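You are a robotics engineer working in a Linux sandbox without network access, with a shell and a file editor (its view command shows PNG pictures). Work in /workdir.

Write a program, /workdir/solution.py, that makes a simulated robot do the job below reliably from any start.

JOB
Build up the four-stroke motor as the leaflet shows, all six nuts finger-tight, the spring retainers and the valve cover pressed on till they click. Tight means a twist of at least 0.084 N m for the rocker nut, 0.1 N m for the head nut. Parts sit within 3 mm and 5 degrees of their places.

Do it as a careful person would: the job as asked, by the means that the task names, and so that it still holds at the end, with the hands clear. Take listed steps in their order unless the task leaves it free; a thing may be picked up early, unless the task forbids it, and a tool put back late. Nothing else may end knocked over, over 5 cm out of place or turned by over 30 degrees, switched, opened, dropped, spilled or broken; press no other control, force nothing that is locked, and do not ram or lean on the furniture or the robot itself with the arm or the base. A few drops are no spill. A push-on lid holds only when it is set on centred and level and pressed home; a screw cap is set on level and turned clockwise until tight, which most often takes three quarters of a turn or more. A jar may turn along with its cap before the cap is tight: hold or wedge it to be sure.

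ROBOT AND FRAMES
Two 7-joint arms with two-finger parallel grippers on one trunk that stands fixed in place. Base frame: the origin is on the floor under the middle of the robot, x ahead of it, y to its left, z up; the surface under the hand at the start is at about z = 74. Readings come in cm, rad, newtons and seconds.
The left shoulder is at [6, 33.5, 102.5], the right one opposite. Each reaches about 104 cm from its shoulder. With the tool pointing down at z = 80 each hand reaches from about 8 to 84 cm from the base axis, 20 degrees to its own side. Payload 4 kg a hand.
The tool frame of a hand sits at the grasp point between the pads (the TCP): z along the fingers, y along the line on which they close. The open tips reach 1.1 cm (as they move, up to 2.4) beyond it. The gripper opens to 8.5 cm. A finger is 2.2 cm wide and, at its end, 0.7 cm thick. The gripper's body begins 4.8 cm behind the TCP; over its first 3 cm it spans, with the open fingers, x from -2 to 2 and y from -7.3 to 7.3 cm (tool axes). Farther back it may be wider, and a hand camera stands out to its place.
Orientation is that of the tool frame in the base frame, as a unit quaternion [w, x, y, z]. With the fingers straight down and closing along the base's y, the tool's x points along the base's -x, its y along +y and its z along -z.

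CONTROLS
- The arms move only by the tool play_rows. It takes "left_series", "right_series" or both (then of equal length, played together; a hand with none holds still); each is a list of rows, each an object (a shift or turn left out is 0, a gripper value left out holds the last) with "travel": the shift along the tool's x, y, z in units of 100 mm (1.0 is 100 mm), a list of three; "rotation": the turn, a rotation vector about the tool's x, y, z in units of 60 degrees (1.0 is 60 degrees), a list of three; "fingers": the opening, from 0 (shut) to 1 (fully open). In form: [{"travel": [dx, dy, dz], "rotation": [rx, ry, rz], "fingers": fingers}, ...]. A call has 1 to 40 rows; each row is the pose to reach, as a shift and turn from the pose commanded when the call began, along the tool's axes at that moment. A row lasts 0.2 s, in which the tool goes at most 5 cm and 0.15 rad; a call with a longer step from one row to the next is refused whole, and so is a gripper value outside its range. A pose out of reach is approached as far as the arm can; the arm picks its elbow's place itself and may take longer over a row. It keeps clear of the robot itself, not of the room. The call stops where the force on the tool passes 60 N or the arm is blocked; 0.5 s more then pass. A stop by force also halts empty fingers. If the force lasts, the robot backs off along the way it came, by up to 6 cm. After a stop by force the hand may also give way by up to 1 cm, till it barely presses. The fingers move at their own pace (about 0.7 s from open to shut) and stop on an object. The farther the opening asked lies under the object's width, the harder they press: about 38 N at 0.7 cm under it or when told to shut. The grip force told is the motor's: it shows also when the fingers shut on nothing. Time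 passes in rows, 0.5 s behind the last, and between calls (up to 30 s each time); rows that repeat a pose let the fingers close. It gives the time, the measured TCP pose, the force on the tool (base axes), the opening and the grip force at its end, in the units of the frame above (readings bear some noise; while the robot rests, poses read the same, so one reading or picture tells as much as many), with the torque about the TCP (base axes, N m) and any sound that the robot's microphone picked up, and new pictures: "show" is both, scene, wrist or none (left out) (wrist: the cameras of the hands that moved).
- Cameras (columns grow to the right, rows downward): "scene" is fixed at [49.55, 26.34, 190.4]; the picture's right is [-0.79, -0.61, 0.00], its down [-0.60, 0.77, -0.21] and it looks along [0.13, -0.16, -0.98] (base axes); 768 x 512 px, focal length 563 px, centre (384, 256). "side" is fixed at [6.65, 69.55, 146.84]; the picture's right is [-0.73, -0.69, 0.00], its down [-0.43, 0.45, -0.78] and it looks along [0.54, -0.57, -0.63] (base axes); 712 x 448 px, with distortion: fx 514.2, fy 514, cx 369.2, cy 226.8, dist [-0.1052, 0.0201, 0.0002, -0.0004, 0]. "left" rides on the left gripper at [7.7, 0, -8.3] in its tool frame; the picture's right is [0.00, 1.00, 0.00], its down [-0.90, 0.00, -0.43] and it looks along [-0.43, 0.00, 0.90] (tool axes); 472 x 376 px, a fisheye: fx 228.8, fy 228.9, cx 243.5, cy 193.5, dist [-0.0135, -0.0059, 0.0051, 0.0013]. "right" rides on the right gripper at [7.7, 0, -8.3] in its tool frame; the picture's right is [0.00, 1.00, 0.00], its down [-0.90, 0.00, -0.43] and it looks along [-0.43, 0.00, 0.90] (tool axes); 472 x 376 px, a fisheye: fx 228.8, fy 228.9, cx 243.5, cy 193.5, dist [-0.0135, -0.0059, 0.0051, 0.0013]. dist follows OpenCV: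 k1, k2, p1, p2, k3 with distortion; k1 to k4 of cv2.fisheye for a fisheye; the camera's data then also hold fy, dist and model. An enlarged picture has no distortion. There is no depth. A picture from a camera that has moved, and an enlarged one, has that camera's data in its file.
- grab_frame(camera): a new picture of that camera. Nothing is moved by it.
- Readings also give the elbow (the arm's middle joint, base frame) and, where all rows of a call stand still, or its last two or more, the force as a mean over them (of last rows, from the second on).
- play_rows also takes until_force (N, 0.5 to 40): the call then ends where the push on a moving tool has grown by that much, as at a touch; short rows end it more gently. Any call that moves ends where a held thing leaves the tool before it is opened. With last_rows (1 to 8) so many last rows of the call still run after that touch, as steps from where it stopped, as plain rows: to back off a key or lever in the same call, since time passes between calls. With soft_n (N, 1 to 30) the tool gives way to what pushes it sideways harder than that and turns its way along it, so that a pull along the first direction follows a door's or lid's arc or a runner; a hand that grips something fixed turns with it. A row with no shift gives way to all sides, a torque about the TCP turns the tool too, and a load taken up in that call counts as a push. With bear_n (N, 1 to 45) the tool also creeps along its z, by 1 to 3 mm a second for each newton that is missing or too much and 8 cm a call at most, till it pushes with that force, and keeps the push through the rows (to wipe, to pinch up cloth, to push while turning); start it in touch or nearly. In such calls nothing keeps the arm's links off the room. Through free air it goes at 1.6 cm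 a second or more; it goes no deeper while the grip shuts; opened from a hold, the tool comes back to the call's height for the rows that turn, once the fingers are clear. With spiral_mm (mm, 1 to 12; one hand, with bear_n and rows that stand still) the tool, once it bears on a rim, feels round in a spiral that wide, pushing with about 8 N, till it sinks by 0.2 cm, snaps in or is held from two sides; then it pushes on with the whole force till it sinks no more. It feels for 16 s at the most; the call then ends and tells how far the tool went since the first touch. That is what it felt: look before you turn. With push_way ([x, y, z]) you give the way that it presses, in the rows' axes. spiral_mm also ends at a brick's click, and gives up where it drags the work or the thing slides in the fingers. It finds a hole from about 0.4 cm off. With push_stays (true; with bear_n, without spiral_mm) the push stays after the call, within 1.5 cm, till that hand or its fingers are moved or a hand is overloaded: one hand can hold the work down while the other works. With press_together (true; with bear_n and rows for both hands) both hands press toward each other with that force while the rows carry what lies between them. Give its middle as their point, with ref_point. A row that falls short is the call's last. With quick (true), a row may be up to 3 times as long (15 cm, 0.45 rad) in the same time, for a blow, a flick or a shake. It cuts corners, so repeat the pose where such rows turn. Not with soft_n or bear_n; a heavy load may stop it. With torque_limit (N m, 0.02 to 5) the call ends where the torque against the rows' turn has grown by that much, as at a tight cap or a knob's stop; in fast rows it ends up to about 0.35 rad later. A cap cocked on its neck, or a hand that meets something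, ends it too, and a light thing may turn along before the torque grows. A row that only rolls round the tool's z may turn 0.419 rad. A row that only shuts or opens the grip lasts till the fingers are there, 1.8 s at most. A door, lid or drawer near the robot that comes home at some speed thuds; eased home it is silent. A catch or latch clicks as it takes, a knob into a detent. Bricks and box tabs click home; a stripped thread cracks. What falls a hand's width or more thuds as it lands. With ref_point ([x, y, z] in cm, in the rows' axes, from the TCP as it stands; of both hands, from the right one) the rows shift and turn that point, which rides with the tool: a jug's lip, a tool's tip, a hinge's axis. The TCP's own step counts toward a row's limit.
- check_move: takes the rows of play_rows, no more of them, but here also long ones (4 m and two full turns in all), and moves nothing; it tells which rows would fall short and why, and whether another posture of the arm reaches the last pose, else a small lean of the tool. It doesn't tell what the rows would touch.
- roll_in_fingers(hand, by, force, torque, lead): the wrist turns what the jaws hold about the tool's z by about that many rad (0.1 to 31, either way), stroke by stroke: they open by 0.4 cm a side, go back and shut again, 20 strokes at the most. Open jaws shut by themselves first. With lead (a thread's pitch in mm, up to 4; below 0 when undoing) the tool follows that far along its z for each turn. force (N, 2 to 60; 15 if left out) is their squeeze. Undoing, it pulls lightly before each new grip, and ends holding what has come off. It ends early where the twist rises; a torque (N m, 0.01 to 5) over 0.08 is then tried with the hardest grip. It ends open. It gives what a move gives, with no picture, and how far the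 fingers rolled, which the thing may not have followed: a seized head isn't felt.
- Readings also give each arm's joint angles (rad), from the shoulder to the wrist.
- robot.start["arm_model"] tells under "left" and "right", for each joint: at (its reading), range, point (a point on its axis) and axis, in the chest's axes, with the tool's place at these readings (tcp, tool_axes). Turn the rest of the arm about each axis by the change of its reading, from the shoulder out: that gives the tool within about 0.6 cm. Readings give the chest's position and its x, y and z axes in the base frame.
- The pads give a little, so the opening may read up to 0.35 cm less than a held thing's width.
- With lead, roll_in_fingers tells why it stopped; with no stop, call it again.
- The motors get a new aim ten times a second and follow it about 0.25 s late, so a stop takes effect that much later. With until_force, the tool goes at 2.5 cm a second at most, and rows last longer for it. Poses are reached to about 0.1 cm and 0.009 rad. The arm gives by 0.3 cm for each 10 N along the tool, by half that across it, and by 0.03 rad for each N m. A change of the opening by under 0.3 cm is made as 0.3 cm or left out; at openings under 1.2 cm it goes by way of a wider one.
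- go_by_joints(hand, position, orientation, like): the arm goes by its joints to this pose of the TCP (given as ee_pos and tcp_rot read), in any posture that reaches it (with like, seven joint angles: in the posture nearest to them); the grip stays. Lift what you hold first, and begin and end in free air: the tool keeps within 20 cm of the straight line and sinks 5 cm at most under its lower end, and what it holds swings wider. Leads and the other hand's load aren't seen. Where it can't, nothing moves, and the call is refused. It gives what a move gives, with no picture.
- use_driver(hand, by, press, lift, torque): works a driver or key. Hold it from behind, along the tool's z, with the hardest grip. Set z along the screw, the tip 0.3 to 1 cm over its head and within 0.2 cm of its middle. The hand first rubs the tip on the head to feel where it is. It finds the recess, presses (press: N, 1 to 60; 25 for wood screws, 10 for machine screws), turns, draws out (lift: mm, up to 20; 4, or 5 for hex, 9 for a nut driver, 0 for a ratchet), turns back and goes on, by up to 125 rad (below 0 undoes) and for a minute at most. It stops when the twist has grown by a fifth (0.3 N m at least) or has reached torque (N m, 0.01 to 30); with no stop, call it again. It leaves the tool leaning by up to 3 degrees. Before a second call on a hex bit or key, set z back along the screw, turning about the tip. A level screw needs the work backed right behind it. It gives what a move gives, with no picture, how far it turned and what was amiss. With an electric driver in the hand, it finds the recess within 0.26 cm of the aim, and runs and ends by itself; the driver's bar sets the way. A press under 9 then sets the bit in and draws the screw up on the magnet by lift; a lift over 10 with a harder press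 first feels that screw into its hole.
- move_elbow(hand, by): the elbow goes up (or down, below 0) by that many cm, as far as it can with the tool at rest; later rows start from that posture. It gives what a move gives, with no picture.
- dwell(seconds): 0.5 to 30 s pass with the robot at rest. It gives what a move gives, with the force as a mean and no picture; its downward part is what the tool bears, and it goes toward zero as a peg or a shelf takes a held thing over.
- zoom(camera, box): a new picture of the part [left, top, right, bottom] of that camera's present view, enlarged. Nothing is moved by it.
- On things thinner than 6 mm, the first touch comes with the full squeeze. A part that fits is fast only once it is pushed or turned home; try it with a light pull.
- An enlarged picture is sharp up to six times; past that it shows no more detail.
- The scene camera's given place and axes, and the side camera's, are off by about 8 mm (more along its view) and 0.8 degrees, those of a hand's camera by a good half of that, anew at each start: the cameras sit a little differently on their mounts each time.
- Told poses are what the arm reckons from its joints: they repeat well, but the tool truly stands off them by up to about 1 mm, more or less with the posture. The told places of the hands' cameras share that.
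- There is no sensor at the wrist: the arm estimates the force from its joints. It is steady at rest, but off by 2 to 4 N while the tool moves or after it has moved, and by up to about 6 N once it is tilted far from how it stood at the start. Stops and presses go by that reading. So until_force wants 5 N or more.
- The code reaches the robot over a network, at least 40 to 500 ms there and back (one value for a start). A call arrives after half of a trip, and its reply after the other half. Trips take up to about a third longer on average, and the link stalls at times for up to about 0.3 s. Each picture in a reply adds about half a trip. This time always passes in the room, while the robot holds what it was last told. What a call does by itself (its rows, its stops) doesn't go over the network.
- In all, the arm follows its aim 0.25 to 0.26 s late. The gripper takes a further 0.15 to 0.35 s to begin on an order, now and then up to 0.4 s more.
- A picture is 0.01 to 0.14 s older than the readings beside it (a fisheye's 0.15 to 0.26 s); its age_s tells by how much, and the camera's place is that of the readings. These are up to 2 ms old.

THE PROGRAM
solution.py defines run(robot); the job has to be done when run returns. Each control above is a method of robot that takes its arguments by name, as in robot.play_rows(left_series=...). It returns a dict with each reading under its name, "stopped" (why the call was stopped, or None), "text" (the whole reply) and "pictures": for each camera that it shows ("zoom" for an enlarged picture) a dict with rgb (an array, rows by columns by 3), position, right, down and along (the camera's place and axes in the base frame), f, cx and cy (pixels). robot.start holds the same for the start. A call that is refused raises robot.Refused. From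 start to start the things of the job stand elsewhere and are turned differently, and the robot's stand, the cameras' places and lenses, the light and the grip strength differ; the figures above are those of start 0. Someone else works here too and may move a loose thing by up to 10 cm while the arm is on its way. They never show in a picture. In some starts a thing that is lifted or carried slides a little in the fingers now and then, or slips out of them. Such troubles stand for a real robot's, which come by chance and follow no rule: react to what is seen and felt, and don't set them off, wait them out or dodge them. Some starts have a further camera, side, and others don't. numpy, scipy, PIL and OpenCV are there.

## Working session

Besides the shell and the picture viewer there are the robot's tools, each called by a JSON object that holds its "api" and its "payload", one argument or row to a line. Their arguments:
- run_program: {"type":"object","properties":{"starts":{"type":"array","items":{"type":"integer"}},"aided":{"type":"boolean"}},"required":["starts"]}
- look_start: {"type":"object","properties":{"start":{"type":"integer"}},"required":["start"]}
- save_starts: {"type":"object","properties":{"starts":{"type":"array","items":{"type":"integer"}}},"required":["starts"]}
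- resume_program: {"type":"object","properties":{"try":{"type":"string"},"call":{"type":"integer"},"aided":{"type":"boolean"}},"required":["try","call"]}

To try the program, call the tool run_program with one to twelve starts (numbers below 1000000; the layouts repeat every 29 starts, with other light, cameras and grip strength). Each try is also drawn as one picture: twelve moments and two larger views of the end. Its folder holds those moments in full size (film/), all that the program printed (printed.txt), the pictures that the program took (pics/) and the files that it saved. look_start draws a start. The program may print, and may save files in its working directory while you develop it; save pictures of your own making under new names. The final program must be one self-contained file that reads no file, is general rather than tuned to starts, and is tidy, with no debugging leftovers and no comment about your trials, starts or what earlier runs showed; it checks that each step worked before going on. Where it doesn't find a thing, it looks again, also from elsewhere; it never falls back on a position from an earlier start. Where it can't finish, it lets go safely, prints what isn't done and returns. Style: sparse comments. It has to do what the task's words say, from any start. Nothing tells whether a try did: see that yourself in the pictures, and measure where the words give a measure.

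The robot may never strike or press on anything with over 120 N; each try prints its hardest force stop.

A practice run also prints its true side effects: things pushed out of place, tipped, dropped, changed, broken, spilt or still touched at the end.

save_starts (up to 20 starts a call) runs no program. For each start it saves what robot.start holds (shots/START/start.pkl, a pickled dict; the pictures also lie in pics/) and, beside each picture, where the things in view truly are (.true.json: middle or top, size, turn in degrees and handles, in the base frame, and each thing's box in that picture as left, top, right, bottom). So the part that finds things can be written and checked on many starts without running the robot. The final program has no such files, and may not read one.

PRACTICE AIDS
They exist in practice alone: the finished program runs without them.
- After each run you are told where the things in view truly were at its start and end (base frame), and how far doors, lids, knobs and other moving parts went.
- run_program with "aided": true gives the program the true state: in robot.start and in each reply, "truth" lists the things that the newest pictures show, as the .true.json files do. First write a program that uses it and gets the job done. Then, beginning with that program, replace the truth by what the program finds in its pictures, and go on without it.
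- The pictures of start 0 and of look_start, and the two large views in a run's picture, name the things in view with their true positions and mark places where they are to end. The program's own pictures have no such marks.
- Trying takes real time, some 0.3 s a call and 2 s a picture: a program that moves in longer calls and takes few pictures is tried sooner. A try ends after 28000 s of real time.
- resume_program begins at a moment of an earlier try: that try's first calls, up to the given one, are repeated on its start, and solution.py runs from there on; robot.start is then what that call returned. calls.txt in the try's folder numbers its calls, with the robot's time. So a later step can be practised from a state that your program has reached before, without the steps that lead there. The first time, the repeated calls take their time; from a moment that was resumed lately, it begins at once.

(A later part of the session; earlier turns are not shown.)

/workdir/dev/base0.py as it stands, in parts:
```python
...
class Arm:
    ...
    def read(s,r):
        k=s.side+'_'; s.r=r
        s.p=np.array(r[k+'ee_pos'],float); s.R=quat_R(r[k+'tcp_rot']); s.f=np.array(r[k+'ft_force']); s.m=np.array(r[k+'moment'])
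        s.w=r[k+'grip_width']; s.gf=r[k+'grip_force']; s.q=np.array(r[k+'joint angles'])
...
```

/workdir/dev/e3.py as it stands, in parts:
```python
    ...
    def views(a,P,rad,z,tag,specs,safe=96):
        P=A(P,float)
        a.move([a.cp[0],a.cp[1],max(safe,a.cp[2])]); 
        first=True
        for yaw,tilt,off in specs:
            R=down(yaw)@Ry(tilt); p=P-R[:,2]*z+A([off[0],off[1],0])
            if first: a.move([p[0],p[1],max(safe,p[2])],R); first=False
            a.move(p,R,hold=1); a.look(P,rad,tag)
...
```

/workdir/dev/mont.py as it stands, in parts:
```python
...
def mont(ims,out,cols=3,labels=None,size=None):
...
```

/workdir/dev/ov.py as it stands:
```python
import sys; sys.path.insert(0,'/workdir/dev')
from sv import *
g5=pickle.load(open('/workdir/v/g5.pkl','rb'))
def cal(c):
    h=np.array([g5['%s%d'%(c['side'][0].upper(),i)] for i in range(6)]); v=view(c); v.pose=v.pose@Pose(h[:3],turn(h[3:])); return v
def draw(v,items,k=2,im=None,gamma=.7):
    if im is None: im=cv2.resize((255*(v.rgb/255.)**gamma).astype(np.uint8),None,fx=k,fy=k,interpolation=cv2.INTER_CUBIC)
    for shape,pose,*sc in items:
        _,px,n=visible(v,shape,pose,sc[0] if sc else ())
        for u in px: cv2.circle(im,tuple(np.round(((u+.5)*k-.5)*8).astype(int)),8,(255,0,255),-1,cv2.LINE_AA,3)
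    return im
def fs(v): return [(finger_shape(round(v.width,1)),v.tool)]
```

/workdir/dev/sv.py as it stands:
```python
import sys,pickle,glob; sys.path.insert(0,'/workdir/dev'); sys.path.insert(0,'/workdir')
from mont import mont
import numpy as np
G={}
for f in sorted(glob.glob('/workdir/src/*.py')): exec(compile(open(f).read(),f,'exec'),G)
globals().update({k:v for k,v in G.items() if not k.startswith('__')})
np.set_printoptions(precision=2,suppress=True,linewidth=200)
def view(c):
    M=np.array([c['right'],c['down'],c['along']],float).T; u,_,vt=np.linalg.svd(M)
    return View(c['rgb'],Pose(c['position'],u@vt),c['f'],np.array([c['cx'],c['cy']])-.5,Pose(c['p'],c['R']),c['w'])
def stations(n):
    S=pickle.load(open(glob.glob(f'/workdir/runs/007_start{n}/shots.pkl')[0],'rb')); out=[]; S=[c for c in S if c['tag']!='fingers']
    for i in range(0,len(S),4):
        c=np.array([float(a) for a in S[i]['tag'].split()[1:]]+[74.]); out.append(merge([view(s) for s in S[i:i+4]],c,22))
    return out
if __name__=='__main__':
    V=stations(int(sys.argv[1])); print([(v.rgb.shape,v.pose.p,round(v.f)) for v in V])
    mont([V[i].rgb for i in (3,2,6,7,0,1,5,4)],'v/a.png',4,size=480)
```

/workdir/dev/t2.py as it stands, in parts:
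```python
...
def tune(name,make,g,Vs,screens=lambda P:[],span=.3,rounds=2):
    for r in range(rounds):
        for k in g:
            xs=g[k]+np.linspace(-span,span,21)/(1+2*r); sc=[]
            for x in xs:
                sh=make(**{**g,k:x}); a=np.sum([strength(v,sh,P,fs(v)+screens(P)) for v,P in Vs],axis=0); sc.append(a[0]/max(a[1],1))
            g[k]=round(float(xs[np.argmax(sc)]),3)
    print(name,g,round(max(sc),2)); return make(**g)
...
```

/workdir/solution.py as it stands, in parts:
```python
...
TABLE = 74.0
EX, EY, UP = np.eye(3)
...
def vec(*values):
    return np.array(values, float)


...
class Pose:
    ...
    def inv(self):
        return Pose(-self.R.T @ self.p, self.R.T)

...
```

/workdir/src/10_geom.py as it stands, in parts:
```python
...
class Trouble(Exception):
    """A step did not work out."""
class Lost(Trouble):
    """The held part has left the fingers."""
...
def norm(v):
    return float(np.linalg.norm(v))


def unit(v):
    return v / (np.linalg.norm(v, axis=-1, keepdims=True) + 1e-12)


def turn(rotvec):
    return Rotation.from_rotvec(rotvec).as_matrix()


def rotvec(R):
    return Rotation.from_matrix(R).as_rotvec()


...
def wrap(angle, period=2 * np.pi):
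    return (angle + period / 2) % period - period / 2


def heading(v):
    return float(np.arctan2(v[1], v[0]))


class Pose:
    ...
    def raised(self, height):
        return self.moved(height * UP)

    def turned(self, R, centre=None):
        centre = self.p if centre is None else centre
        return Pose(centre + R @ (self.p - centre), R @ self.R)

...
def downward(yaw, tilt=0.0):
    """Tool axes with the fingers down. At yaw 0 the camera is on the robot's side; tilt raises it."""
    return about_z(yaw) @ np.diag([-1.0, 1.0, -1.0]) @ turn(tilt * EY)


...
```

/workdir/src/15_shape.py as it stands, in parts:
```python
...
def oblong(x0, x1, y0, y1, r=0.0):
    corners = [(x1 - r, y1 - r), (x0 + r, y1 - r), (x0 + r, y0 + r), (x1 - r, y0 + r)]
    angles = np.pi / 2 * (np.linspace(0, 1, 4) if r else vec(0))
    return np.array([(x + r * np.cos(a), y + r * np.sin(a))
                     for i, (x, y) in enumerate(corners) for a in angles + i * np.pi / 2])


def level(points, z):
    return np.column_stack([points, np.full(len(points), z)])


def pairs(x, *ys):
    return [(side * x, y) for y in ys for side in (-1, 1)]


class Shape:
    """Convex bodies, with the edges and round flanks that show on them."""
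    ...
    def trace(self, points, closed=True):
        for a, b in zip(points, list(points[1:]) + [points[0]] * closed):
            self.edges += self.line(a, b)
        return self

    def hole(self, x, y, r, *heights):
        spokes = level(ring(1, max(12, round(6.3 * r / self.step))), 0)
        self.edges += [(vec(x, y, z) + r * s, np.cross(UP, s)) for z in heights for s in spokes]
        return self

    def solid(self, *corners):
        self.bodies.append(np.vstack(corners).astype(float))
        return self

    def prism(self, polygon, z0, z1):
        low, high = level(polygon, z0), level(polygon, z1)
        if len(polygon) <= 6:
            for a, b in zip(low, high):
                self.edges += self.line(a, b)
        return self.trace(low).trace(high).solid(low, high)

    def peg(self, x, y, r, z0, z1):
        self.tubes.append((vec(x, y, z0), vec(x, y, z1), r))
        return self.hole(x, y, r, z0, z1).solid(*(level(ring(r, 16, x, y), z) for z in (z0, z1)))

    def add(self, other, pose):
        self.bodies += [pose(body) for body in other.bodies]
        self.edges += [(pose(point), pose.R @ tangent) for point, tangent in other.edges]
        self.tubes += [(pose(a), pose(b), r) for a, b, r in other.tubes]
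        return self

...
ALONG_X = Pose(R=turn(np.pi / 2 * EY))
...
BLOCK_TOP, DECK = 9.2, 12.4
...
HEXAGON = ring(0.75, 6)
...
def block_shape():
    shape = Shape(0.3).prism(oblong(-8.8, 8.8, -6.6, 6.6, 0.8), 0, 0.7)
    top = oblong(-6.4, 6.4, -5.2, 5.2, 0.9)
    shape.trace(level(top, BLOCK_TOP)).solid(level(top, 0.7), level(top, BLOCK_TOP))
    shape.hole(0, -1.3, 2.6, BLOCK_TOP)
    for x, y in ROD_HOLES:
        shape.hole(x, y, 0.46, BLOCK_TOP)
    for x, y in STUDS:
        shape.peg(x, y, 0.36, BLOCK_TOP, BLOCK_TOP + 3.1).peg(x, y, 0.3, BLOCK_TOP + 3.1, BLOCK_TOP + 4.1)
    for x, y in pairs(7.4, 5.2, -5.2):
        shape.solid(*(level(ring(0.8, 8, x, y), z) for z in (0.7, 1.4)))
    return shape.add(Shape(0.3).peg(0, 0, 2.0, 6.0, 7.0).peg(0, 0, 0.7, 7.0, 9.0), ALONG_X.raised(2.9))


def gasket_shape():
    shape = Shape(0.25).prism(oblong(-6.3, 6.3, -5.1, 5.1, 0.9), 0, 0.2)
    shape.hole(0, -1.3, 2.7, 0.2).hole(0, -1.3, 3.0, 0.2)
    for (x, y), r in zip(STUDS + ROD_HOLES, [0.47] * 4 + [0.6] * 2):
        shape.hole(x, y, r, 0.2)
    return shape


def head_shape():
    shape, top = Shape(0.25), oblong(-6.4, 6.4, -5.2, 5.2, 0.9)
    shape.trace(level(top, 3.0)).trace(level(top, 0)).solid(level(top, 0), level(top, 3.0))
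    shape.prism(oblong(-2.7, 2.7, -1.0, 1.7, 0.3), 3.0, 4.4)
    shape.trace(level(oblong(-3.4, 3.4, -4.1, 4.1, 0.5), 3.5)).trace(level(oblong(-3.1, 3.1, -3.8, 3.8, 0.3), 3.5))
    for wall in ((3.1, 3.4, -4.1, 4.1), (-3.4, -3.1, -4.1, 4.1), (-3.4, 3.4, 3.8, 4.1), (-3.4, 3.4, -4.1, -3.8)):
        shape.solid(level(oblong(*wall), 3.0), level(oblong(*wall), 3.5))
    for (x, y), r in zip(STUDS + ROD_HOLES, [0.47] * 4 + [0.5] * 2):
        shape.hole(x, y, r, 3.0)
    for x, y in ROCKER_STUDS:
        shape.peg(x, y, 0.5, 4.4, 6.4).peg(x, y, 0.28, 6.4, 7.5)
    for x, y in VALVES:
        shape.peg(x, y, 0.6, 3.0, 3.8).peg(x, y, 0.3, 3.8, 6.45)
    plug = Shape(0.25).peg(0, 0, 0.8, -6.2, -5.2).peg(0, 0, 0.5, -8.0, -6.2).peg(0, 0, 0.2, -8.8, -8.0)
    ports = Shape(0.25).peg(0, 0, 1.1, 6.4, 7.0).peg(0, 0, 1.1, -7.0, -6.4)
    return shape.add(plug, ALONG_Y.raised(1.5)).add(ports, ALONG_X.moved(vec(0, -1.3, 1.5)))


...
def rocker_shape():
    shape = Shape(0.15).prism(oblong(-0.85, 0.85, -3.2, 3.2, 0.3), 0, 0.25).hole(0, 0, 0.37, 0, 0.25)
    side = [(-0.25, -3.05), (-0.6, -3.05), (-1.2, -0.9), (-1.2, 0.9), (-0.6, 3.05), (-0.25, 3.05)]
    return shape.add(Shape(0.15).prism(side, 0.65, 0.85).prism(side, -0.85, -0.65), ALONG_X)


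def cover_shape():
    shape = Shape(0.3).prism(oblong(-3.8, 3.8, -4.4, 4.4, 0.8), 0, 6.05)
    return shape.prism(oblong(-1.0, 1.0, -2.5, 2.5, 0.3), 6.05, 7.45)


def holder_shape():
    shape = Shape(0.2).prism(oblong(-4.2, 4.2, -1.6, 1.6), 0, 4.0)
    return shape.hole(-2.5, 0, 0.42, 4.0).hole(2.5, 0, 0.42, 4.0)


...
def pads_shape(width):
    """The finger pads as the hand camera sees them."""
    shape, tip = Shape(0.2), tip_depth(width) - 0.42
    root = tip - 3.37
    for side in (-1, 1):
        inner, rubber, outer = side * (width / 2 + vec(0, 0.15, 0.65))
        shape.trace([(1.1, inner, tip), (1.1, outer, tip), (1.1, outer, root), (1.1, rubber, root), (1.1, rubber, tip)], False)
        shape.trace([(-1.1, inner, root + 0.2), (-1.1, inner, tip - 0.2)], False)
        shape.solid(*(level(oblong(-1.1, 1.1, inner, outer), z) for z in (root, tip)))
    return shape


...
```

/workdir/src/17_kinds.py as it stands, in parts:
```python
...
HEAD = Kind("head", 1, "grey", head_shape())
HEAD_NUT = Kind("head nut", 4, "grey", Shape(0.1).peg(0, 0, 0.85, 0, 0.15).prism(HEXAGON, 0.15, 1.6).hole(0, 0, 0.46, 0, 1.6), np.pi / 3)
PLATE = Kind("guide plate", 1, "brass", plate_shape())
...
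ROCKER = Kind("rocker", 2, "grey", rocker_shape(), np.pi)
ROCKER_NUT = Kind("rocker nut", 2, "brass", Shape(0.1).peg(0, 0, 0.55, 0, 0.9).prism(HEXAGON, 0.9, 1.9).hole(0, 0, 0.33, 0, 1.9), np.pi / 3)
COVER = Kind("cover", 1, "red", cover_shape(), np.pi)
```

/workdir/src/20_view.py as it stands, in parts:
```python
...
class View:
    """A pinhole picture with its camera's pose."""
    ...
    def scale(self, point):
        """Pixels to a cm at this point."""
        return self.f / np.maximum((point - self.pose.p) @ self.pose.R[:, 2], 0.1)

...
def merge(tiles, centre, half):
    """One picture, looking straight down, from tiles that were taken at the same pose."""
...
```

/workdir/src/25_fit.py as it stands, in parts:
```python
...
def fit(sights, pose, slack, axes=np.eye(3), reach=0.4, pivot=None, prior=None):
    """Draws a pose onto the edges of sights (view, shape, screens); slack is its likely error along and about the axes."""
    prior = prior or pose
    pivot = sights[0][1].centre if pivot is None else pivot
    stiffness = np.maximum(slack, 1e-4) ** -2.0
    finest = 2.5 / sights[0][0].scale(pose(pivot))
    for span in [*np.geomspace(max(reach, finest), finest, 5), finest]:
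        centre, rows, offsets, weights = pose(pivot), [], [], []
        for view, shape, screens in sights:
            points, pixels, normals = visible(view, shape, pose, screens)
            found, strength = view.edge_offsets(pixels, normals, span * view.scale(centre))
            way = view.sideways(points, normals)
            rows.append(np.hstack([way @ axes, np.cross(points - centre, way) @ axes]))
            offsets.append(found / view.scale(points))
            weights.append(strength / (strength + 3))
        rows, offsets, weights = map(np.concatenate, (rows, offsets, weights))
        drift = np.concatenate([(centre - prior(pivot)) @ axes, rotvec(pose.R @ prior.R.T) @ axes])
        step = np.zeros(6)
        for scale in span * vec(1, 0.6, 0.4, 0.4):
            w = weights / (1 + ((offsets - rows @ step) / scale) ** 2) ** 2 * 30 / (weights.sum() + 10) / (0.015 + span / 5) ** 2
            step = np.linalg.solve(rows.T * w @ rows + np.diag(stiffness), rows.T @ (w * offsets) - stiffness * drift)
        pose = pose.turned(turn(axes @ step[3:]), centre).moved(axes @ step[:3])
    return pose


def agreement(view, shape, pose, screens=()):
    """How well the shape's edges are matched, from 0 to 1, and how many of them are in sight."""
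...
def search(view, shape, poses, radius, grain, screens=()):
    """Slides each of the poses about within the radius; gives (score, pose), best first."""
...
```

View /workdir/v/a.png

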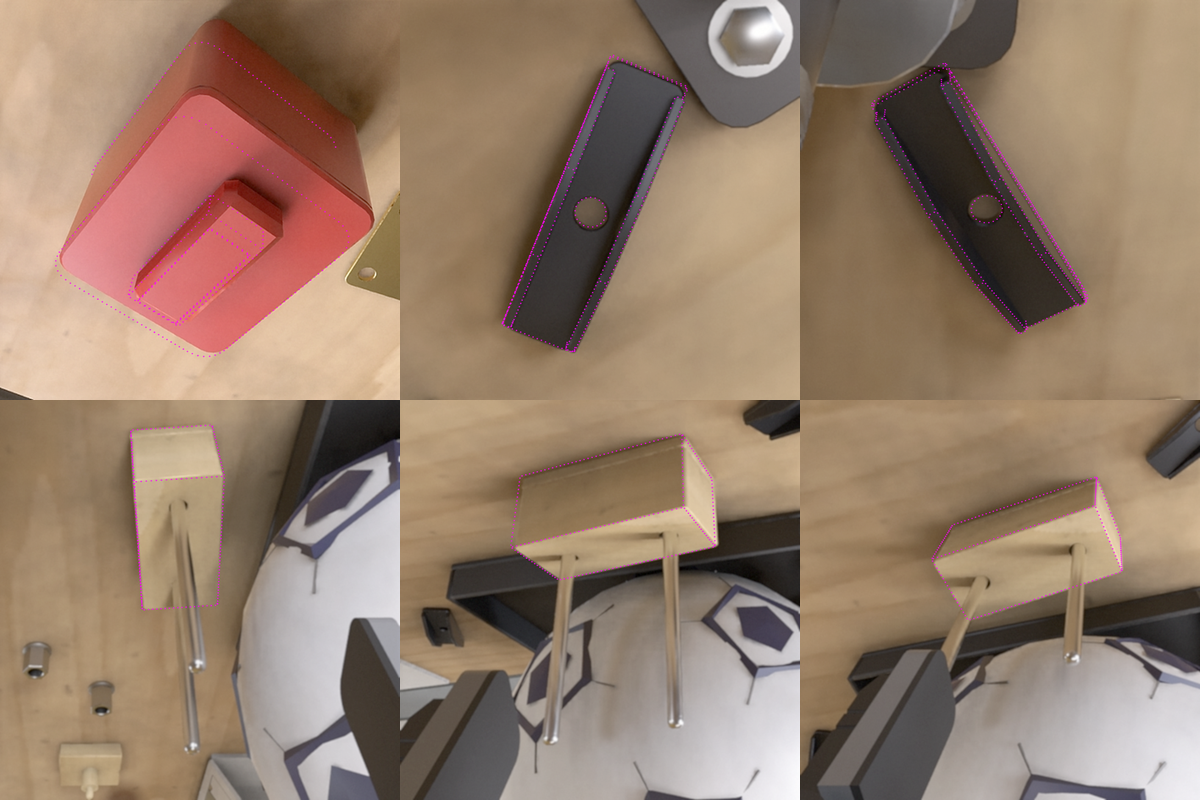

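```bash
cd /workdir; python - <<'E'
s=open('src/15_shape.py').read()
def rep(a,b):
    global s
    assert a in s,a
    s=s.replace(a,b)
rep("oblong(-8.8, 8.8, -6.6, 6.6, 0.8)","oblong(-9.5, 9.5, -6.6, 6.6, 0.8)")
rep("oblong(-6.4, 6.4, -5.2, 5.2, 0.9)","oblong(-6.4, 6.4, -5.2, 5.2, 1.0)")
rep("oblong(-6.3, 6.3, -5.1, 5.1, 0.9)","oblong(-6.3, 6.3, -5.1, 5.1, 1.0)")
rep("pairs(7.4, 5.2, -5.2)","pairs(8.0, 5.0, -5.0)")
rep("peg(0, 0, 2.0, 6.0, 7.0).peg(0, 0, 0.7, 7.0, 9.0), ALONG_X.raised(2.9)","peg(0, 0, 1.9, 6.0, 6.7).peg(0, 0, 0.7, 6.7, 8.7), ALONG_X.raised(2.95)")
rep("shape.peg(x, y, 0.36, BLOCK_TOP, BLOCK_TOP + 3.1).peg(x, y, 0.3, BLOCK_TOP + 3.1, BLOCK_TOP + 4.1)","shape.peg(x, y, 0.39, BLOCK_TOP, BLOCK_TOP + 3.0).peg(x, y, 0.37, BLOCK_TOP + 3.0, BLOCK_TOP + 4.0)")
rep("shape.prism(oblong(-2.7, 2.7, -1.0, 1.7, 0.3), 3.0, 4.4)","shape.prism(oblong(-2.7, 2.7, -1.1, 1.7), 3.0, 4.25).trace(level(oblong(-2.55, 2.55, -0.95, 1.55), 4.4))")
rep("shape.trace(level(oblong(-3.4, 3.4, -4.1, 4.1, 0.5), 3.5)).trace(level(oblong(-3.1, 3.1, -3.8, 3.8, 0.3), 3.5))","shape.trace(level(oblong(-3.33, 3.33, -4.0, 4.0, 0.4), 3.47))")
rep("((3.1, 3.4, -4.1, 4.1), (-3.4, -3.1, -4.1, 4.1), (-3.4, 3.4, 3.8, 4.1), (-3.4, 3.4, -4.1, -3.8))","((3.2, 3.5, -4.1, 4.1), (-3.5, -3.2, -4.1, 4.1), (-3.4, 3.4, 3.85, 4.15), (-3.4, 3.4, -4.15, -3.85))")
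rep("level(oblong(*wall), 3.5))","level(oblong(*wall), 3.47))")
rep("shape.peg(x, y, 0.5, 4.4, 6.4).peg(x, y, 0.28, 6.4, 7.5)","shape.peg(x, y, 0.5, 4.4, 6.35).peg(x, y, 0.3, 6.35, 7.38).peg(x, y, 0.21, 7.38, 7.5)")
rep("shape.peg(x, y, 0.6, 3.0, 3.8).peg(x, y, 0.3, 3.8, 6.45)","shape.peg(x, y, 0.6, 3.0, 3.7).peg(x, y, 0.3, 3.8, 6.35).peg(x, y, 0.21, 6.35, 6.45)")
rep("peg(0, 0, 0.8, -6.2, -5.2).peg(0, 0, 0.5, -8.0, -6.2).peg(0, 0, 0.2, -8.8, -8.0)","peg(0, 0, 0.8, -6.0, -5.2).peg(0, 0, 0.52, -7.8, -6.0).peg(0, 0, 0.2, -8.6, -7.8)")
rep("peg(0, 0, 1.1, 6.4, 7.0).peg(0, 0, 1.1, -7.0, -6.4)","peg(0, 0, 1.0, 6.4, 7.0).peg(0, 0, 1.0, -7.0, -6.4)")
rep("oblong(-0.85, 0.85, -3.2, 3.2, 0.3), 0, 0.25).hole(0, 0, 0.37, 0, 0.25)","oblong(-0.85, 0.85, -3.2, 3.2, 0.3), 0, 0.25).hole(0, 0, 0.35, 0, 0.25)")
rep("[(-0.25, -3.05), (-0.6, -3.05), (-1.2, -0.9), (-1.2, 0.9), (-0.6, 3.05), (-0.25, 3.05)]","[(0, -3.0), (-0.6, -3.0), (-1.2, -1.0), (-1.2, 1.0), (-0.6, 3.0), (0, 3.0)]")
rep("""    shape = Shape(0.3).prism(oblong(-3.8, 3.8, -4.4, 4.4, 0.8), 0, 6.05)
    return shape.prism(oblong(-1.0, 1.0, -2.5, 2.5, 0.3), 6.05, 7.45)""","""    shape = Shape(0.3).prism(oblong(-3.8, 3.8, -4.4, 4.4, 0.7), 0, 6.0)
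    return shape.prism(oblong(-1.0, 1.0, -2.5, 2.5, 0.3), 6.0, 7.15).trace(level(oblong(-0.7, 0.7, -2.2, 2.2), 7.45))""")
rep("""    shape = Shape(0.2).prism(oblong(-4.2, 4.2, -1.6, 1.6), 0, 4.0)
    return shape.hole(-2.5, 0, 0.42, 4.0).hole(2.5, 0, 0.42, 4.0)""","""    return Shape(0.2).prism(oblong(-3.9, 3.9, -1.8, 1.8), 0, 3.6)""")
open('src/15_shape.py','w').write(s)
s=open('src/17_kinds.py').read()
rep("peg(0, 0, 0.55, 0, 0.9).prism(HEXAGON, 0.9, 1.9)","peg(0, 0, 0.55, 0, 0.98).prism(HEXAGON, 0.98, 1.89)")
rep("hole(0, 0, 0.46, 0, 1.6)","hole(0, 0, 0.44, 0, 1.6)")
open('src/17_kinds.py','w').write(s)
E
cat > dev/t4.py <<'E'
from ov import *
def handeye(V):
    tool=V[0].tool; sights=[(v,pads_shape(round(v.width,2)),()) for v in V]
    guess=search(V[-1],sights[-1][1],[tool],1.0,0.04)[0][1]
    eye=tool.inv()(V[0].pose.p)
    q=fit(sights,guess,vec(.4,.4,.5,.008,.008,.008),reach=.35,pivot=eye,prior=tool)
    q=fit(sights,q,vec(.4,.4,.5,.008,.008,.008),reach=.15,pivot=eye,prior=tool)
    return q,V[0].pose.inv()@tool@q.inv()@V[0].pose,sights
o=[]
for n in range(12):
    S=[c for c in pickle.load(open(f'runs/007_start{n}/shots.pkl','rb')) if c['tag']=='fingers']
    for k in (0,3):
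        V=[view(c) for c in S[k:k+3]]; q,E,s=handeye(V)
        print(n,k,E.p,rotvec(E.R)*100,[round(agreement(v,sh,q)[0],2) for v,sh,_ in s])
        if n in (0,5) and k==0: o+=[draw(v,[(sh,q)]) for v,sh,_ in s]
mont(o,'v/a.png',3,size=480); print([round(g5['L%d'%i],3) for i in range(6)],[round(g5['R%d'%i],3) for i in range(6)])
E
python dev/t4.py
```

```text
0 0 [-0. -0. -0.] [ 0. -0.  0.] [0.48, 0.24, 0.1]
0 3 [ 0.04 -0.01 -0.01] [ 0.    0.02 -0.01] [0.3, 0.41, 0.13]
1 0 [-0.18  0.25  0.01] [-0.08 -0.06  0.01] [0.39, 0.28, 0.4]
1 3 [-0.02 -0.01 -0.  ] [ 0.   -0.01  0.  ] [0.41, 0.02, 0.15]
2 0 [ 0.02 -0.05 -0.03] [ 0.02  0.01 -0.  ] [0.79, 0.71, 0.65]
2 3 [-0.01 -0.04 -0.02] [ 0.01 -0.   -0.  ] [0.4, 0.39, 0.11]
3 0 [-0.38  0.06  0.02] [-0.02 -0.17  0.05] [0.69, 0.62, 0.65]
3 3 [-0.02  0.01  0.  ] [-0.   -0.01  0.  ] [0.21, 0.28, 0.53]
4 0 [ 0.05  0.   -0.  ] [-0.    0.02 -0.01] [0.43, 0.45, 0.29]
4 3 [-0.07  0.03  0.02] [-0.01 -0.03  0.01] [0.37, 0.42, 0.1]
5 0 [-0.28  0.11 -0.12] [-0.06 -0.12  0.06] [0.44, 0.34, 0.13]
5 3 [0.13 0.14 0.05] [-0.05  0.06 -0.  ] [0.74, 0.7, 0.71]
6 0 [-0.17  0.02  0.03] [-0.01 -0.07  0.03] [0.89, 0.84, 0.74]
6 3 [-0.11  0.03  0.  ] [-0.01 -0.05  0.02] [0.53, 0.36, 0.21]
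7 0 [-0.05  0.01  0.  ] [-0.   -0.02  0.  ] [0.24, 0.21, 0.42]
7 3 [ 0.09 -0.02 -0.01] [ 0.01  0.04 -0.02] [0.37, 0.41, 0.11]
8 0 [0.14 0.15 0.07] [-0.04  0.05 -0.04] [0.76, 0.73, 0.65]
8 3 [-0.11 -0.05 -0.02] [ 0.02 -0.05  0.01] [0.64, 0.35, 0.2]
9 0 [ 0.11 -0.02 -0.01] [ 0.01  0.05 -0.01] [0.45, 0.51, 0.17]
9 3 [0.02 0.11 0.01] [-0.04  0.01  0.  ] [0.17, 0.36, 0.38]
10 0 [ 0.19 -0.06 -0.03] [ 0.02  0.09 -0.04] [0.14, 0.07, 0.21]
10 3 [0.27 0.04 0.02] [-0.02  0.12 -0.05] [0.81, 0.75, 0.77]
11 0 [-0.05 -0.01 -0.01] [ 0.   -0.02  0.01] [0.32, 0.16, 0.19]
11 3 [-0.17  0.11  0.02] [-0.04 -0.08  0.01] [0.79, 0.74, 0.68]
[np.float64(-0.208), np.float64(0.173), np.float64(0.213), np.float64(-0.012), np.float64(0.003), np.float64(-0.007)] [np.float64(0.232), np.float64(-0.28), np.float64(-0.356), np.float64(-0.0), np.float64(0.003), np.float64(0.004)]
```

```bash
cd /workdir; python - <<'E'
s=open('src/25_fit.py').read()
s=s.replace("finest = 2.5 / sights[0][0].scale(pose(pivot))","finest = 2.5 / sights[0][0].scale(pose(sights[0][1].centre))")
s=s.replace("span * view.scale(centre))","span * view.scale(pose(shape.centre)))")
open('src/25_fit.py','w').write(s)
E
python dev/t4.py
```

```text
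0 0 [-0.22  0.21  0.24] [-0.39  0.11 -0.46] [0.9, 0.83, 0.77]
0 3 [ 0.27 -0.33 -0.38] [0.22 0.08 0.49] [0.83, 0.75, 0.79]
1 0 [-0.13  0.56 -0.06] [ 0.17 -0.3   0.05] [0.9, 0.82, 0.78]
1 3 [-0.22  0.18  0.06] [-0.18 -0.16 -0.56] [0.86, 0.81, 0.78]
2 0 [ 0.   -0.19  0.23] [ 0.06  0.12 -0.29] [0.92, 0.85, 0.8]
2 3 [0.24 0.48 0.12] [ 0.18  0.02 -0.01] [0.87, 0.75, 0.81]
3 0 [-0.39  0.23 -0.41] [-0.36 -0.18  0.18] [0.86, 0.78, 0.8]
3 3 [ 0.03 -0.14 -0.47] [-0.3   0.01  0.06] [0.9, 0.8, 0.82]
4 0 [0.16 0.1  0.25] [-0.14 -0.01  0.57] [0.82, 0.8, 0.81]
4 3 [-0.07 -0.55 -0.02] [0.12 0.03 0.22] [0.2, 0.29, 0.4]
5 0 [-0.19 -0.39  0.32] [ 0.1  -0.08 -0.35] [0.59, 0.35, 0.18]
5 3 [ 0.12  0.24 -0.12] [ 0.04  0.16 -0.18] [0.84, 0.79, 0.79]
6 0 [-0.21  0.06  0.04] [0.33 0.36 0.18] [0.89, 0.84, 0.75]
6 3 [-0.31 -0.27 -0.25] [ 0.07 -0.03  0.15] [0.58, 0.61, 0.59]
7 0 [0.02 0.33 0.2 ] [-0.06 -0.   -0.02] [0.67, 0.6, 0.6]
7 3 [0.36 0.48 0.2 ] [0.28 0.03 0.49] [0.84, 0.77, 0.79]
8 0 [ 0.11  0.32 -0.23] [-0.36  0.74  0.43] [0.9, 0.87, 0.81]
8 3 [-0.3   0.05  0.63] [-0.05  0.13  0.48] [0.92, 0.89, 0.86]
9 0 [0.27 0.5  0.15] [-0.02  0.36 -0.33] [0.69, 0.66, 0.63]
9 3 [-0.13  0.98 -0.18] [-0.23 -0.19  0.32] [0.48, 0.51, 0.64]
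10 0 [ 0.22 -0.36 -0.28] [0.12 0.11 0.5 ] [0.56, 0.56, 0.61]
10 3 [ 0.31  0.1  -0.15] [-0.23  0.01  0.18] [0.89, 0.82, 0.86]
11 0 [-0.38  0.02 -0.41] [ 0.17 -0.15 -0.09] [0.91, 0.83, 0.79]
11 3 [-0.15  0.13  0.2 ] [-0.11 -0.21 -0.1 ] [0.88, 0.79, 0.8]
[np.float64(-0.208), np.float64(0.173), np.float64(0.213), np.float64(-0.012), np.float64(0.003), np.float64(-0.007)] [np.float64(0.232), np.float64(-0.28), np.float64(-0.356), np.float64(-0.0), np.float64(0.003), np.float64(0.004)]
```

```bash
cd /workdir; cat > dev/t4.py <<'E'
from ov import *
def handeye(V):
    tool=V[0].tool; sights=[(v,pads_shape(round(v.width,2)),()) for v in V]
    eye=tool.inv()(V[0].pose.p); best=[]
    for v,sh,_ in sights:
        q=search(v,sh,[tool],1.2,0.05)[0][1]
        for r in (.35,.2):
            q=fit(sights,q,vec(.4,.4,.5,.008,.008,.008),reach=r,pivot=eye,prior=tool)
        best.append((np.mean([agreement(v,sh,q)[0] for v,sh,_ in sights]),q))
    print(np.array([b[0] for b in best]),end=' ')
    a,q=max(best,key=lambda b:b[0])
    return a,q,V[0].pose.inv()@tool@q.inv()@V[0].pose,sights
o=[]
for n in range(12):
    S=[c for c in pickle.load(open(f'runs/007_start{n}/shots.pkl','rb')) if c['tag']=='fingers']
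    for k in (0,3):
        V=[view(c) for c in S[k:k+3]]; a,q,E,s=handeye(V)
        print(n,k,E.p,rotvec(E.R)*100)
        if a<.75 and len(o)<6 or (n,k)==(0,0): o+=[draw(v,[(sh,q)]) for v,sh,_ in s]
mont(o,'v/a.png',3,size=480)
E
python dev/t4.py
```

```text
[0.83 0.83 0.83] 0 0 [-0.22  0.21  0.24] [-0.39  0.11 -0.46]
[0.79 0.79 0.79] 0 3 [ 0.27 -0.33 -0.38] [0.22 0.08 0.49]
[0.83 0.83 0.83] 1 0 [-0.13  0.56 -0.06] [ 0.17 -0.31  0.06]
[0.82 0.82 0.82] 1 3 [-0.22  0.18  0.06] [-0.18 -0.16 -0.56]
[0.85 0.85 0.85] 2 0 [ 0.   -0.19  0.23] [ 0.06  0.12 -0.29]
[0.81 0.81 0.81] 2 3 [0.24 0.48 0.12] [ 0.18  0.02 -0.  ]
[0.81 0.81 0.81] 3 0 [-0.39  0.23 -0.41] [-0.37 -0.18  0.18]
[0.84 0.84 0.84] 3 3 [ 0.03 -0.14 -0.47] [-0.3   0.01  0.06]
[0.81 0.81 0.81] 4 0 [0.16 0.1  0.25] [-0.14 -0.01  0.57]
[0.61 0.47 0.3 ] 4 3 [-0.28  0.39  0.46] [-0.09 -0.13  0.84]
[0.54 0.54 0.37] 5 0 [-0.36  0.2  -0.02] [ 0.03 -0.16 -0.04]
[0.8 0.8 0.8] 5 3 [ 0.12  0.24 -0.12] [ 0.04  0.16 -0.18]
[0.82 0.82 0.82] 6 0 [-0.21  0.06  0.04] [0.33 0.37 0.18]
[0.59 0.59 0.62] 6 3 [-0.31 -0.23 -0.33] [ 0.05 -0.04  0.14]
[0.62 0.62 0.35] 7 0 [0.02 0.33 0.2 ] [-0.05 -0.01 -0.02]
[0.8 0.8 0.8] 7 3 [0.36 0.48 0.2 ] [0.28 0.03 0.49]
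[0.86 0.86 0.86] 8 0 [ 0.11  0.32 -0.23] [-0.36  0.74  0.43]
[0.89 0.69 0.89] 8 3 [-0.3   0.05  0.63] [-0.05  0.13  0.48]
[0.7  0.7  0.71] 9 0 [0.27 0.42 0.34] [ 0.05  0.38 -0.32]
[0.36 0.54 0.54] 9 3 [-0.13  0.98 -0.18] [-0.24 -0.2   0.32]
[0.58 0.38 0.58] 10 0 [ 0.21 -0.32 -0.38] [0.01 0.16 0.52]
[0.86 0.86 0.86] 10 3 [ 0.31  0.1  -0.15] [-0.23  0.01  0.19]
[0.84 0.84 0.84] 11 0 [-0.38  0.02 -0.41] [ 0.17 -0.15 -0.09]
[0.82 0.82 0.82] 11 3 [-0.15  0.13  0.2 ] [-0.11 -0.21 -0.1 ]
```

View /workdir/v/a.png

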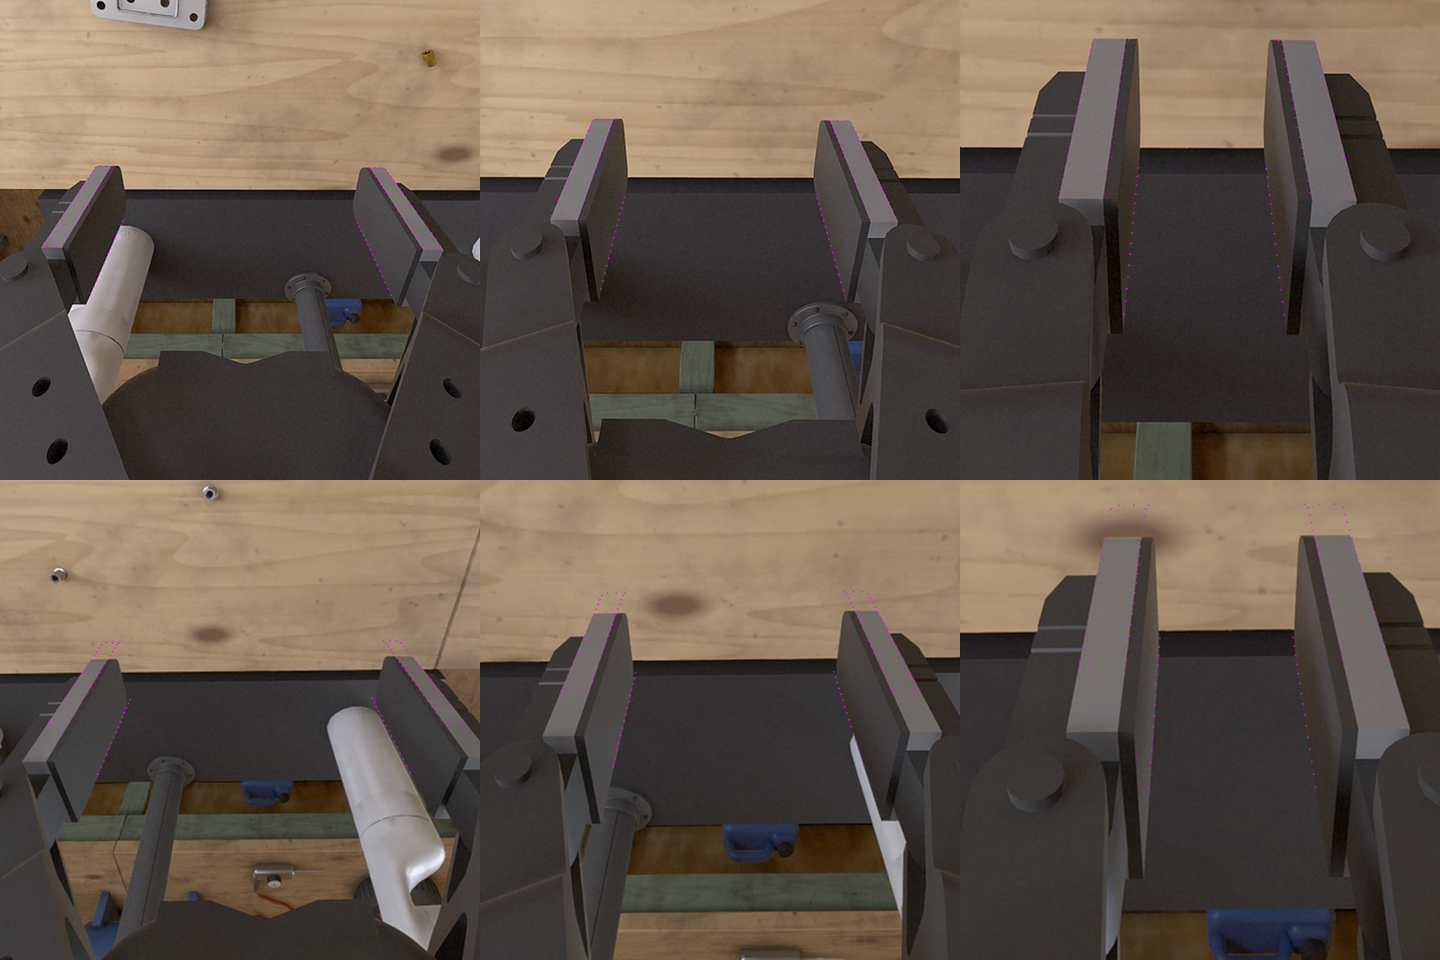

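```bash
cd /workdir; cat > src/30_arm.py <<'E'
# ---------------------------------------------------------------- one arm

UPPER, FORE, HAND = 42.1, 31.4, 31.0
SPAN = 72.6
ELBOW_UP = [-0.55, 0.35, -0.5, 1.6, 0.15, 1.3, 1.5]


def camera_pose(picture):
    axes = np.array([picture["right"], picture["down"], picture["along"]], float).T
    return Pose(picture["position"], turn(rotvec(axes)))


def between(a, b, stride=4.5, swing=0.14):
    """Poses that lead from a to b, a row apart."""
    spin = rotvec(a.R.T @ b.R)
    n = int(max(1, np.ceil(norm(b.p - a.p) / stride), np.ceil(norm(spin) / swing)))
    return [Pose(a.p + (b.p - a.p) * i / n, a.R @ turn(spin * i / n)) for i in range(1, n + 1)]


def lean(pose):
    """The turn that takes a tool from straight down to this pose's slant."""
    axis = np.cross(-UP, pose.R[:, 2])
    return unit(axis) * np.arctan2(norm(axis), -pose.R[2, 2])


def mount_error(views):
    """How the camera sits off its given place, from pictures of the pads at several openings."""
    tool, camera = views[0].tool, views[0].pose
    sights = [(view, pads_shape(round(view.width, 2)), ()) for view in views]
    guesses = [tool @ Pose((0, 0, z)) for z in (-0.6, -0.3, 0, 0.3, 0.6)]
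    fits = []
    for _, pads in search(views[1], sights[1][1], guesses, 1.0, 0.05) + search(views[2], sights[2][1], guesses, 1.0, 0.05):
        for reach in (0.35, 0.2):
            pads = fit(sights, pads, vec(0.4, 0.4, 0.5, 0.008, 0.008, 0.008), reach=reach, pivot=tool.inv()(camera.p), prior=tool)
        fits.append((np.mean([agreement(view, shape, pads)[0] for view, shape, _ in sights]), pads))
    quality, pads = max(fits, key=lambda item: item[0])
    return quality, camera.inv() @ tool @ pads.inv() @ camera


class Arm:
    def __init__(self, robot, side):
        self.robot, self.side = robot, side
        self.sign = 1 if side == "left" else -1
        self.shoulder = np.array(robot.start["chest position"]) + robot.start["arm_model"][side]["point"][1]
        self.note(robot.start)
        self.lens = robot.start["pictures"][side]
        self.mount = self.pose.inv() @ camera_pose(self.lens)
        self.mount_error = Pose()
        self.home = Pose((40, 46 * self.sign, 106), downward(np.pi))

    def note(self, reply, aim=None):
        def reading(name):
            return np.array(reply[f"{self.side}_{name}"], float)

        self.pose = Pose(reading("ee_pos"), Rotation.from_quat(np.roll(reading("tcp_rot"), -1)).as_matrix())
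        self.force, self.joints = reading("ft_force"), reading("joint angles")
        self.width, self.squeeze = float(reading("grip_width")), float(reading("grip_force"))
        self.text, self.stopped = reply["text"], reply["stopped"]
        self.arrived = (aim is not None and not self.stopped and norm(aim.p - self.pose.p) < 0.3
                        and norm(rotvec(aim.R.T @ self.pose.R)) < 0.025)
        self.aim = aim if self.arrived else self.pose
        if "left the tool" in (self.stopped or ""):
            raise Lost("the part slipped out")

    def posture(self, pose):
        """With the elbow up: the shoulder's distance from the wrist, and the wrist's bend and roll."""
        z = pose.R[:, 2]
        out = pose.p - HAND * z - self.shoulder
        span = norm(out)
        along = min((UPPER ** 2 - FORE ** 2 + span ** 2) / (2 * span), UPPER - 0.1)
        elbow = out * along / span + unit(UP - out * out[2] / span ** 2) * np.sqrt(UPPER ** 2 - along ** 2)
        forearm = unit(out - elbow)
        hinge = unit(np.cross(UP, out))
        bend = np.cross(forearm, z)
        roll = np.arctan2(-bend @ pose.R[:, 0], -bend @ pose.R[:, 1])
        return span, np.arccos(forearm @ z) * np.sign(bend @ hinge), roll

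    def within_reach(self, pose, pivot=None):
        """The pose, leant toward the shoulder about the pivot as far as the arm's length asks for."""
        axis = unit(np.cross(pose.p - self.shoulder, UP))
        for _ in range(100):
            if norm(pose.p - HAND * pose.R[:, 2] - self.shoulder) <= SPAN:
                break
            pose = pose.turned(turn(0.005 * axis), pivot)
        return pose

    def route(self, a, b):
        """Poses from a to b; the hand turns the way round that the wrist allows."""
        def yaw(pose):
            plain = heading(-(turn(lean(pose)).T @ pose.R)[:, 0])
            rough = np.pi + heading(pose.p - self.shoulder) - self.posture(pose)[2]
            return rough + wrap(plain - rough)

        if norm(rotvec(a.R.T @ b.R)) < 0.25 and norm(a.p - b.p) < 10:
            return between(a, b)
        (lean_a, lean_b), (yaw_a, yaw_b) = map(lean, (a, b)), map(yaw, (a, b))
        n = int(np.ceil(max(norm(b.p - a.p) / 4.5, np.hypot(norm(lean_b - lean_a), yaw_b - yaw_a) / 0.13)))
        return [Pose(a.p + t * (b.p - a.p), turn(lean_a + t * (lean_b - lean_a)) @ downward(yaw_a + t * (yaw_b - yaw_a)))
                for t in np.arange(1, n + 1) / n]

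    def rows(self, path, width=None):
        steps = [self.aim.inv() @ pose for pose in path]
        grip = {} if width is None else {"fingers": float(np.clip(width / 8.5, 0, 1))}
        return [{"travel": (s.p / 10).tolist(), "rotation": (rotvec(s.R) * 3 / np.pi).tolist(), **grip} for s in steps]

    def play(self, path, width=None, **options):
        reply = self.robot.play_rows(**{f"{self.side}_series": self.rows(path, width)}, **options)
        self.note(reply, None if "bear_n" in options else path[-1])

    def follow(self, path, width=None):
        path = path + path[-1:]
        for first in range(0, len(path), 40):
            self.play(path[first:first + 40], width)
            if not self.arrived:
                break
        if self.stopped or norm(self.pose.p - path[-1].p) > 0.5:
            raise Trouble(f"the {self.side} arm did not get through")

    def move(self, pose, width=None):
        self.follow(self.route(self.aim, pose), width)

    def fingers(self, width):
        self.play([self.aim], width)

    def unfold(self, pose):
        """Goes by the joints into the elbow-up posture."""
        quaternion = np.roll(Rotation.from_matrix(pose.R).as_quat(), 1)
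        self.note(self.robot.go_by_joints(hand=self.side, position=pose.p.tolist(), orientation=quaternion.tolist(), like=ELBOW_UP), pose)

    def pixel(self, points):
        """Where points show in the hand camera's wide picture."""
        local = (self.pose @ self.mount @ self.mount_error).inv()(points)
        side = np.linalg.norm(local[:, :2], axis=1) + 1e-9
        angle = np.arctan2(side, local[:, 2])
        bent = angle * np.polyval([*self.lens["dist"][::-1], 1], angle ** 2)
        return local[:, :2] * (bent / side)[:, None] * (self.lens["f"], self.lens["fy"]) + (self.lens["cx"], self.lens["cy"])

    def zoom(self, points):
        """An enlarged picture that takes in these points."""
        pixels, size = self.pixel(np.array(points, float)), vec(*self.lens["rgb"].shape[1::-1])
        low = np.clip(np.floor(pixels.min(axis=0)), 0, size - 24)
        high = np.clip(np.ceil(pixels.max(axis=0)), low + 24, size)
        picture = self.robot.zoom(camera=self.side, box=[int(v) for v in (*low, *high)])["pictures"]["zoom"]
        return View(picture["rgb"], camera_pose(picture) @ self.mount_error, picture["f"],
                    (picture["cx"] - 0.5, picture["cy"] - 0.5), self.pose, self.width)

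    def look(self, centre, radius):
        axes = (self.pose @ self.mount).R.T[:2]
        return self.zoom(centre + radius * np.vstack([axes, -axes]))

    def overview(self, x, y, half):
        """A sharp picture of a square of the table."""
        centre, cross = vec(x, y, TABLE), (half / 2 + 1) * np.array([EX, -EX, EY, -EY])
        return merge([self.zoom(centre + half / 2 * vec(dx, dy, 0) + cross) for dx, dy in ((-1, -1), (-1, 1), (1, 1), (1, -1))], centre, half)

    def calibrate(self):
        self.mount_error, views = Pose(), []
        for width in (8.5, 5.0, 2.0):
            self.fingers(width)
            y = width / 2 + 1.2
            views.append(self.zoom(self.pose([(1.1, y, -2.8), (1.1, -y, -2.8), (-1.1, 0, -2.6), (1.1, 0, 3.2)])))
        quality, self.mount_error = mount_error(views)
        return quality > 0.7


E
cat > dev/t4.py <<'E'
from ov import *
import time
for n in range(12):
    S=[c for c in pickle.load(open(f'runs/007_start{n}/shots.pkl','rb')) if c['tag']=='fingers']
    for k in (0,3):
        t=time.time(); a,E=mount_error([view(c) for c in S[k:k+3]]); print(round(a,2),end=' ')
print(time.time()-t)
class R: start=pickle.load(open('shots/0/start.pkl','rb'))
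L=Arm(R,'left')
for y in (8,26,44):
  for x,t in ((44,0),(79,.5),(79,.42)): P=Pose((x,y,106),downward(np.pi,t)); print(x,y,t,np.array(L.posture(P)),(P@L.mount).p,(P@L.mount).R[:,2])
E
python dev/t4.py
```

```text
0.83 0.79 0.83 0.82 0.85 0.81 0.81 0.84 0.81 0.85 0.85 0.8 0.82 0.66 0.88 0.8 0.86 0.89 0.86 0.84 0.61 0.86 0.84 0.82 0.43594932556152344
44 8 0 [57.34  1.41 -0.59] [ 51.66   8.06 114.29] [-0.43  0.   -0.9 ]
79 8 0.5 [70.54  1.23 -0.44] [ 81.75   8.06 116.95] [ 0.06  0.   -1.  ]
79 8 0.42 [72.86  1.48 -0.38] [ 82.61   8.06 116.69] [-0.02  0.   -1.  ]
44 26 0 [51.88  1.35 -0.2 ] [ 51.66  26.06 114.29] [-0.43  0.   -0.9 ]
79 26 0.5 [66.18  1.03 -0.15] [ 81.75  26.06 116.95] [ 0.06  0.   -1.  ]
79 26 0.42 [68.65  1.21 -0.13] [ 82.61  26.06 116.69] [-0.02  0.   -1.  ]
44 44 0 [52.38  1.36  0.27] [ 51.66  44.06 114.29] [-0.43  0.   -0.9 ]
79 44 0.5 [66.58  1.05  0.21] [ 81.75  44.06 116.95] [ 0.06  0.   -1.  ]
79 44 0.42 [69.03  1.23  0.18] [ 82.61  44.06 116.69] [-0.02  0.   -1.  ]
```

```bash
cd /workdir; python - <<'E'
s=open('src/15_shape.py').read()
a=s.index("        shape.trace([(1.1, inner, tip)"); b=s.index("        shape.solid(*(level(oblong(-1.1, 1.1, inner, outer), z) for z in (root, tip)))")
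s=s[:a]+"""        for x, y in ((1.1, outer), (1.1, rubber), (-1.1, inner)):
            shape.trace([(x, y, root + 0.1), (x, y, tip - 0.1)], False)
        for z in (root, tip):
            shape.add(Shape(0.05).trace([(1.1, rubber, z), (1.1, outer, z)], False), Pose())
"""+s[b:]
open('src/15_shape.py','w').write(s)
E
python dev/t4.py | head -1
```

```text
0.79 0.74 0.8 0.79 0.82 0.79 0.79 0.8 0.77 0.82 0.8 0.77 0.77 0.54 0.81 0.78 0.8 0.84 0.8 0.8 0.77 0.8 0.81 0.78 0.3762853145599365
```

```bash
cd /workdir; cat > dev/t4.py <<'E'
from ov import *
S=[c for c in pickle.load(open(f'runs/007_start6/shots.pkl','rb')) if c['tag']=='fingers']
V=[view(c) for c in S[3:]]; a,E=mount_error(V); print(a,E.p,rotvec(E.R)*100); o=[]
for v in V: v.pose=v.pose@E; o.append(draw(v,[(pads_shape(round(v.width,2)),v.tool)]))
mont(o,'v/a.png',3,size=480)
E
python dev/t4.py
```

```text
0.5415863491115895 [-0.31 -0.13 -0.54] [0.1  0.01 0.16]
```

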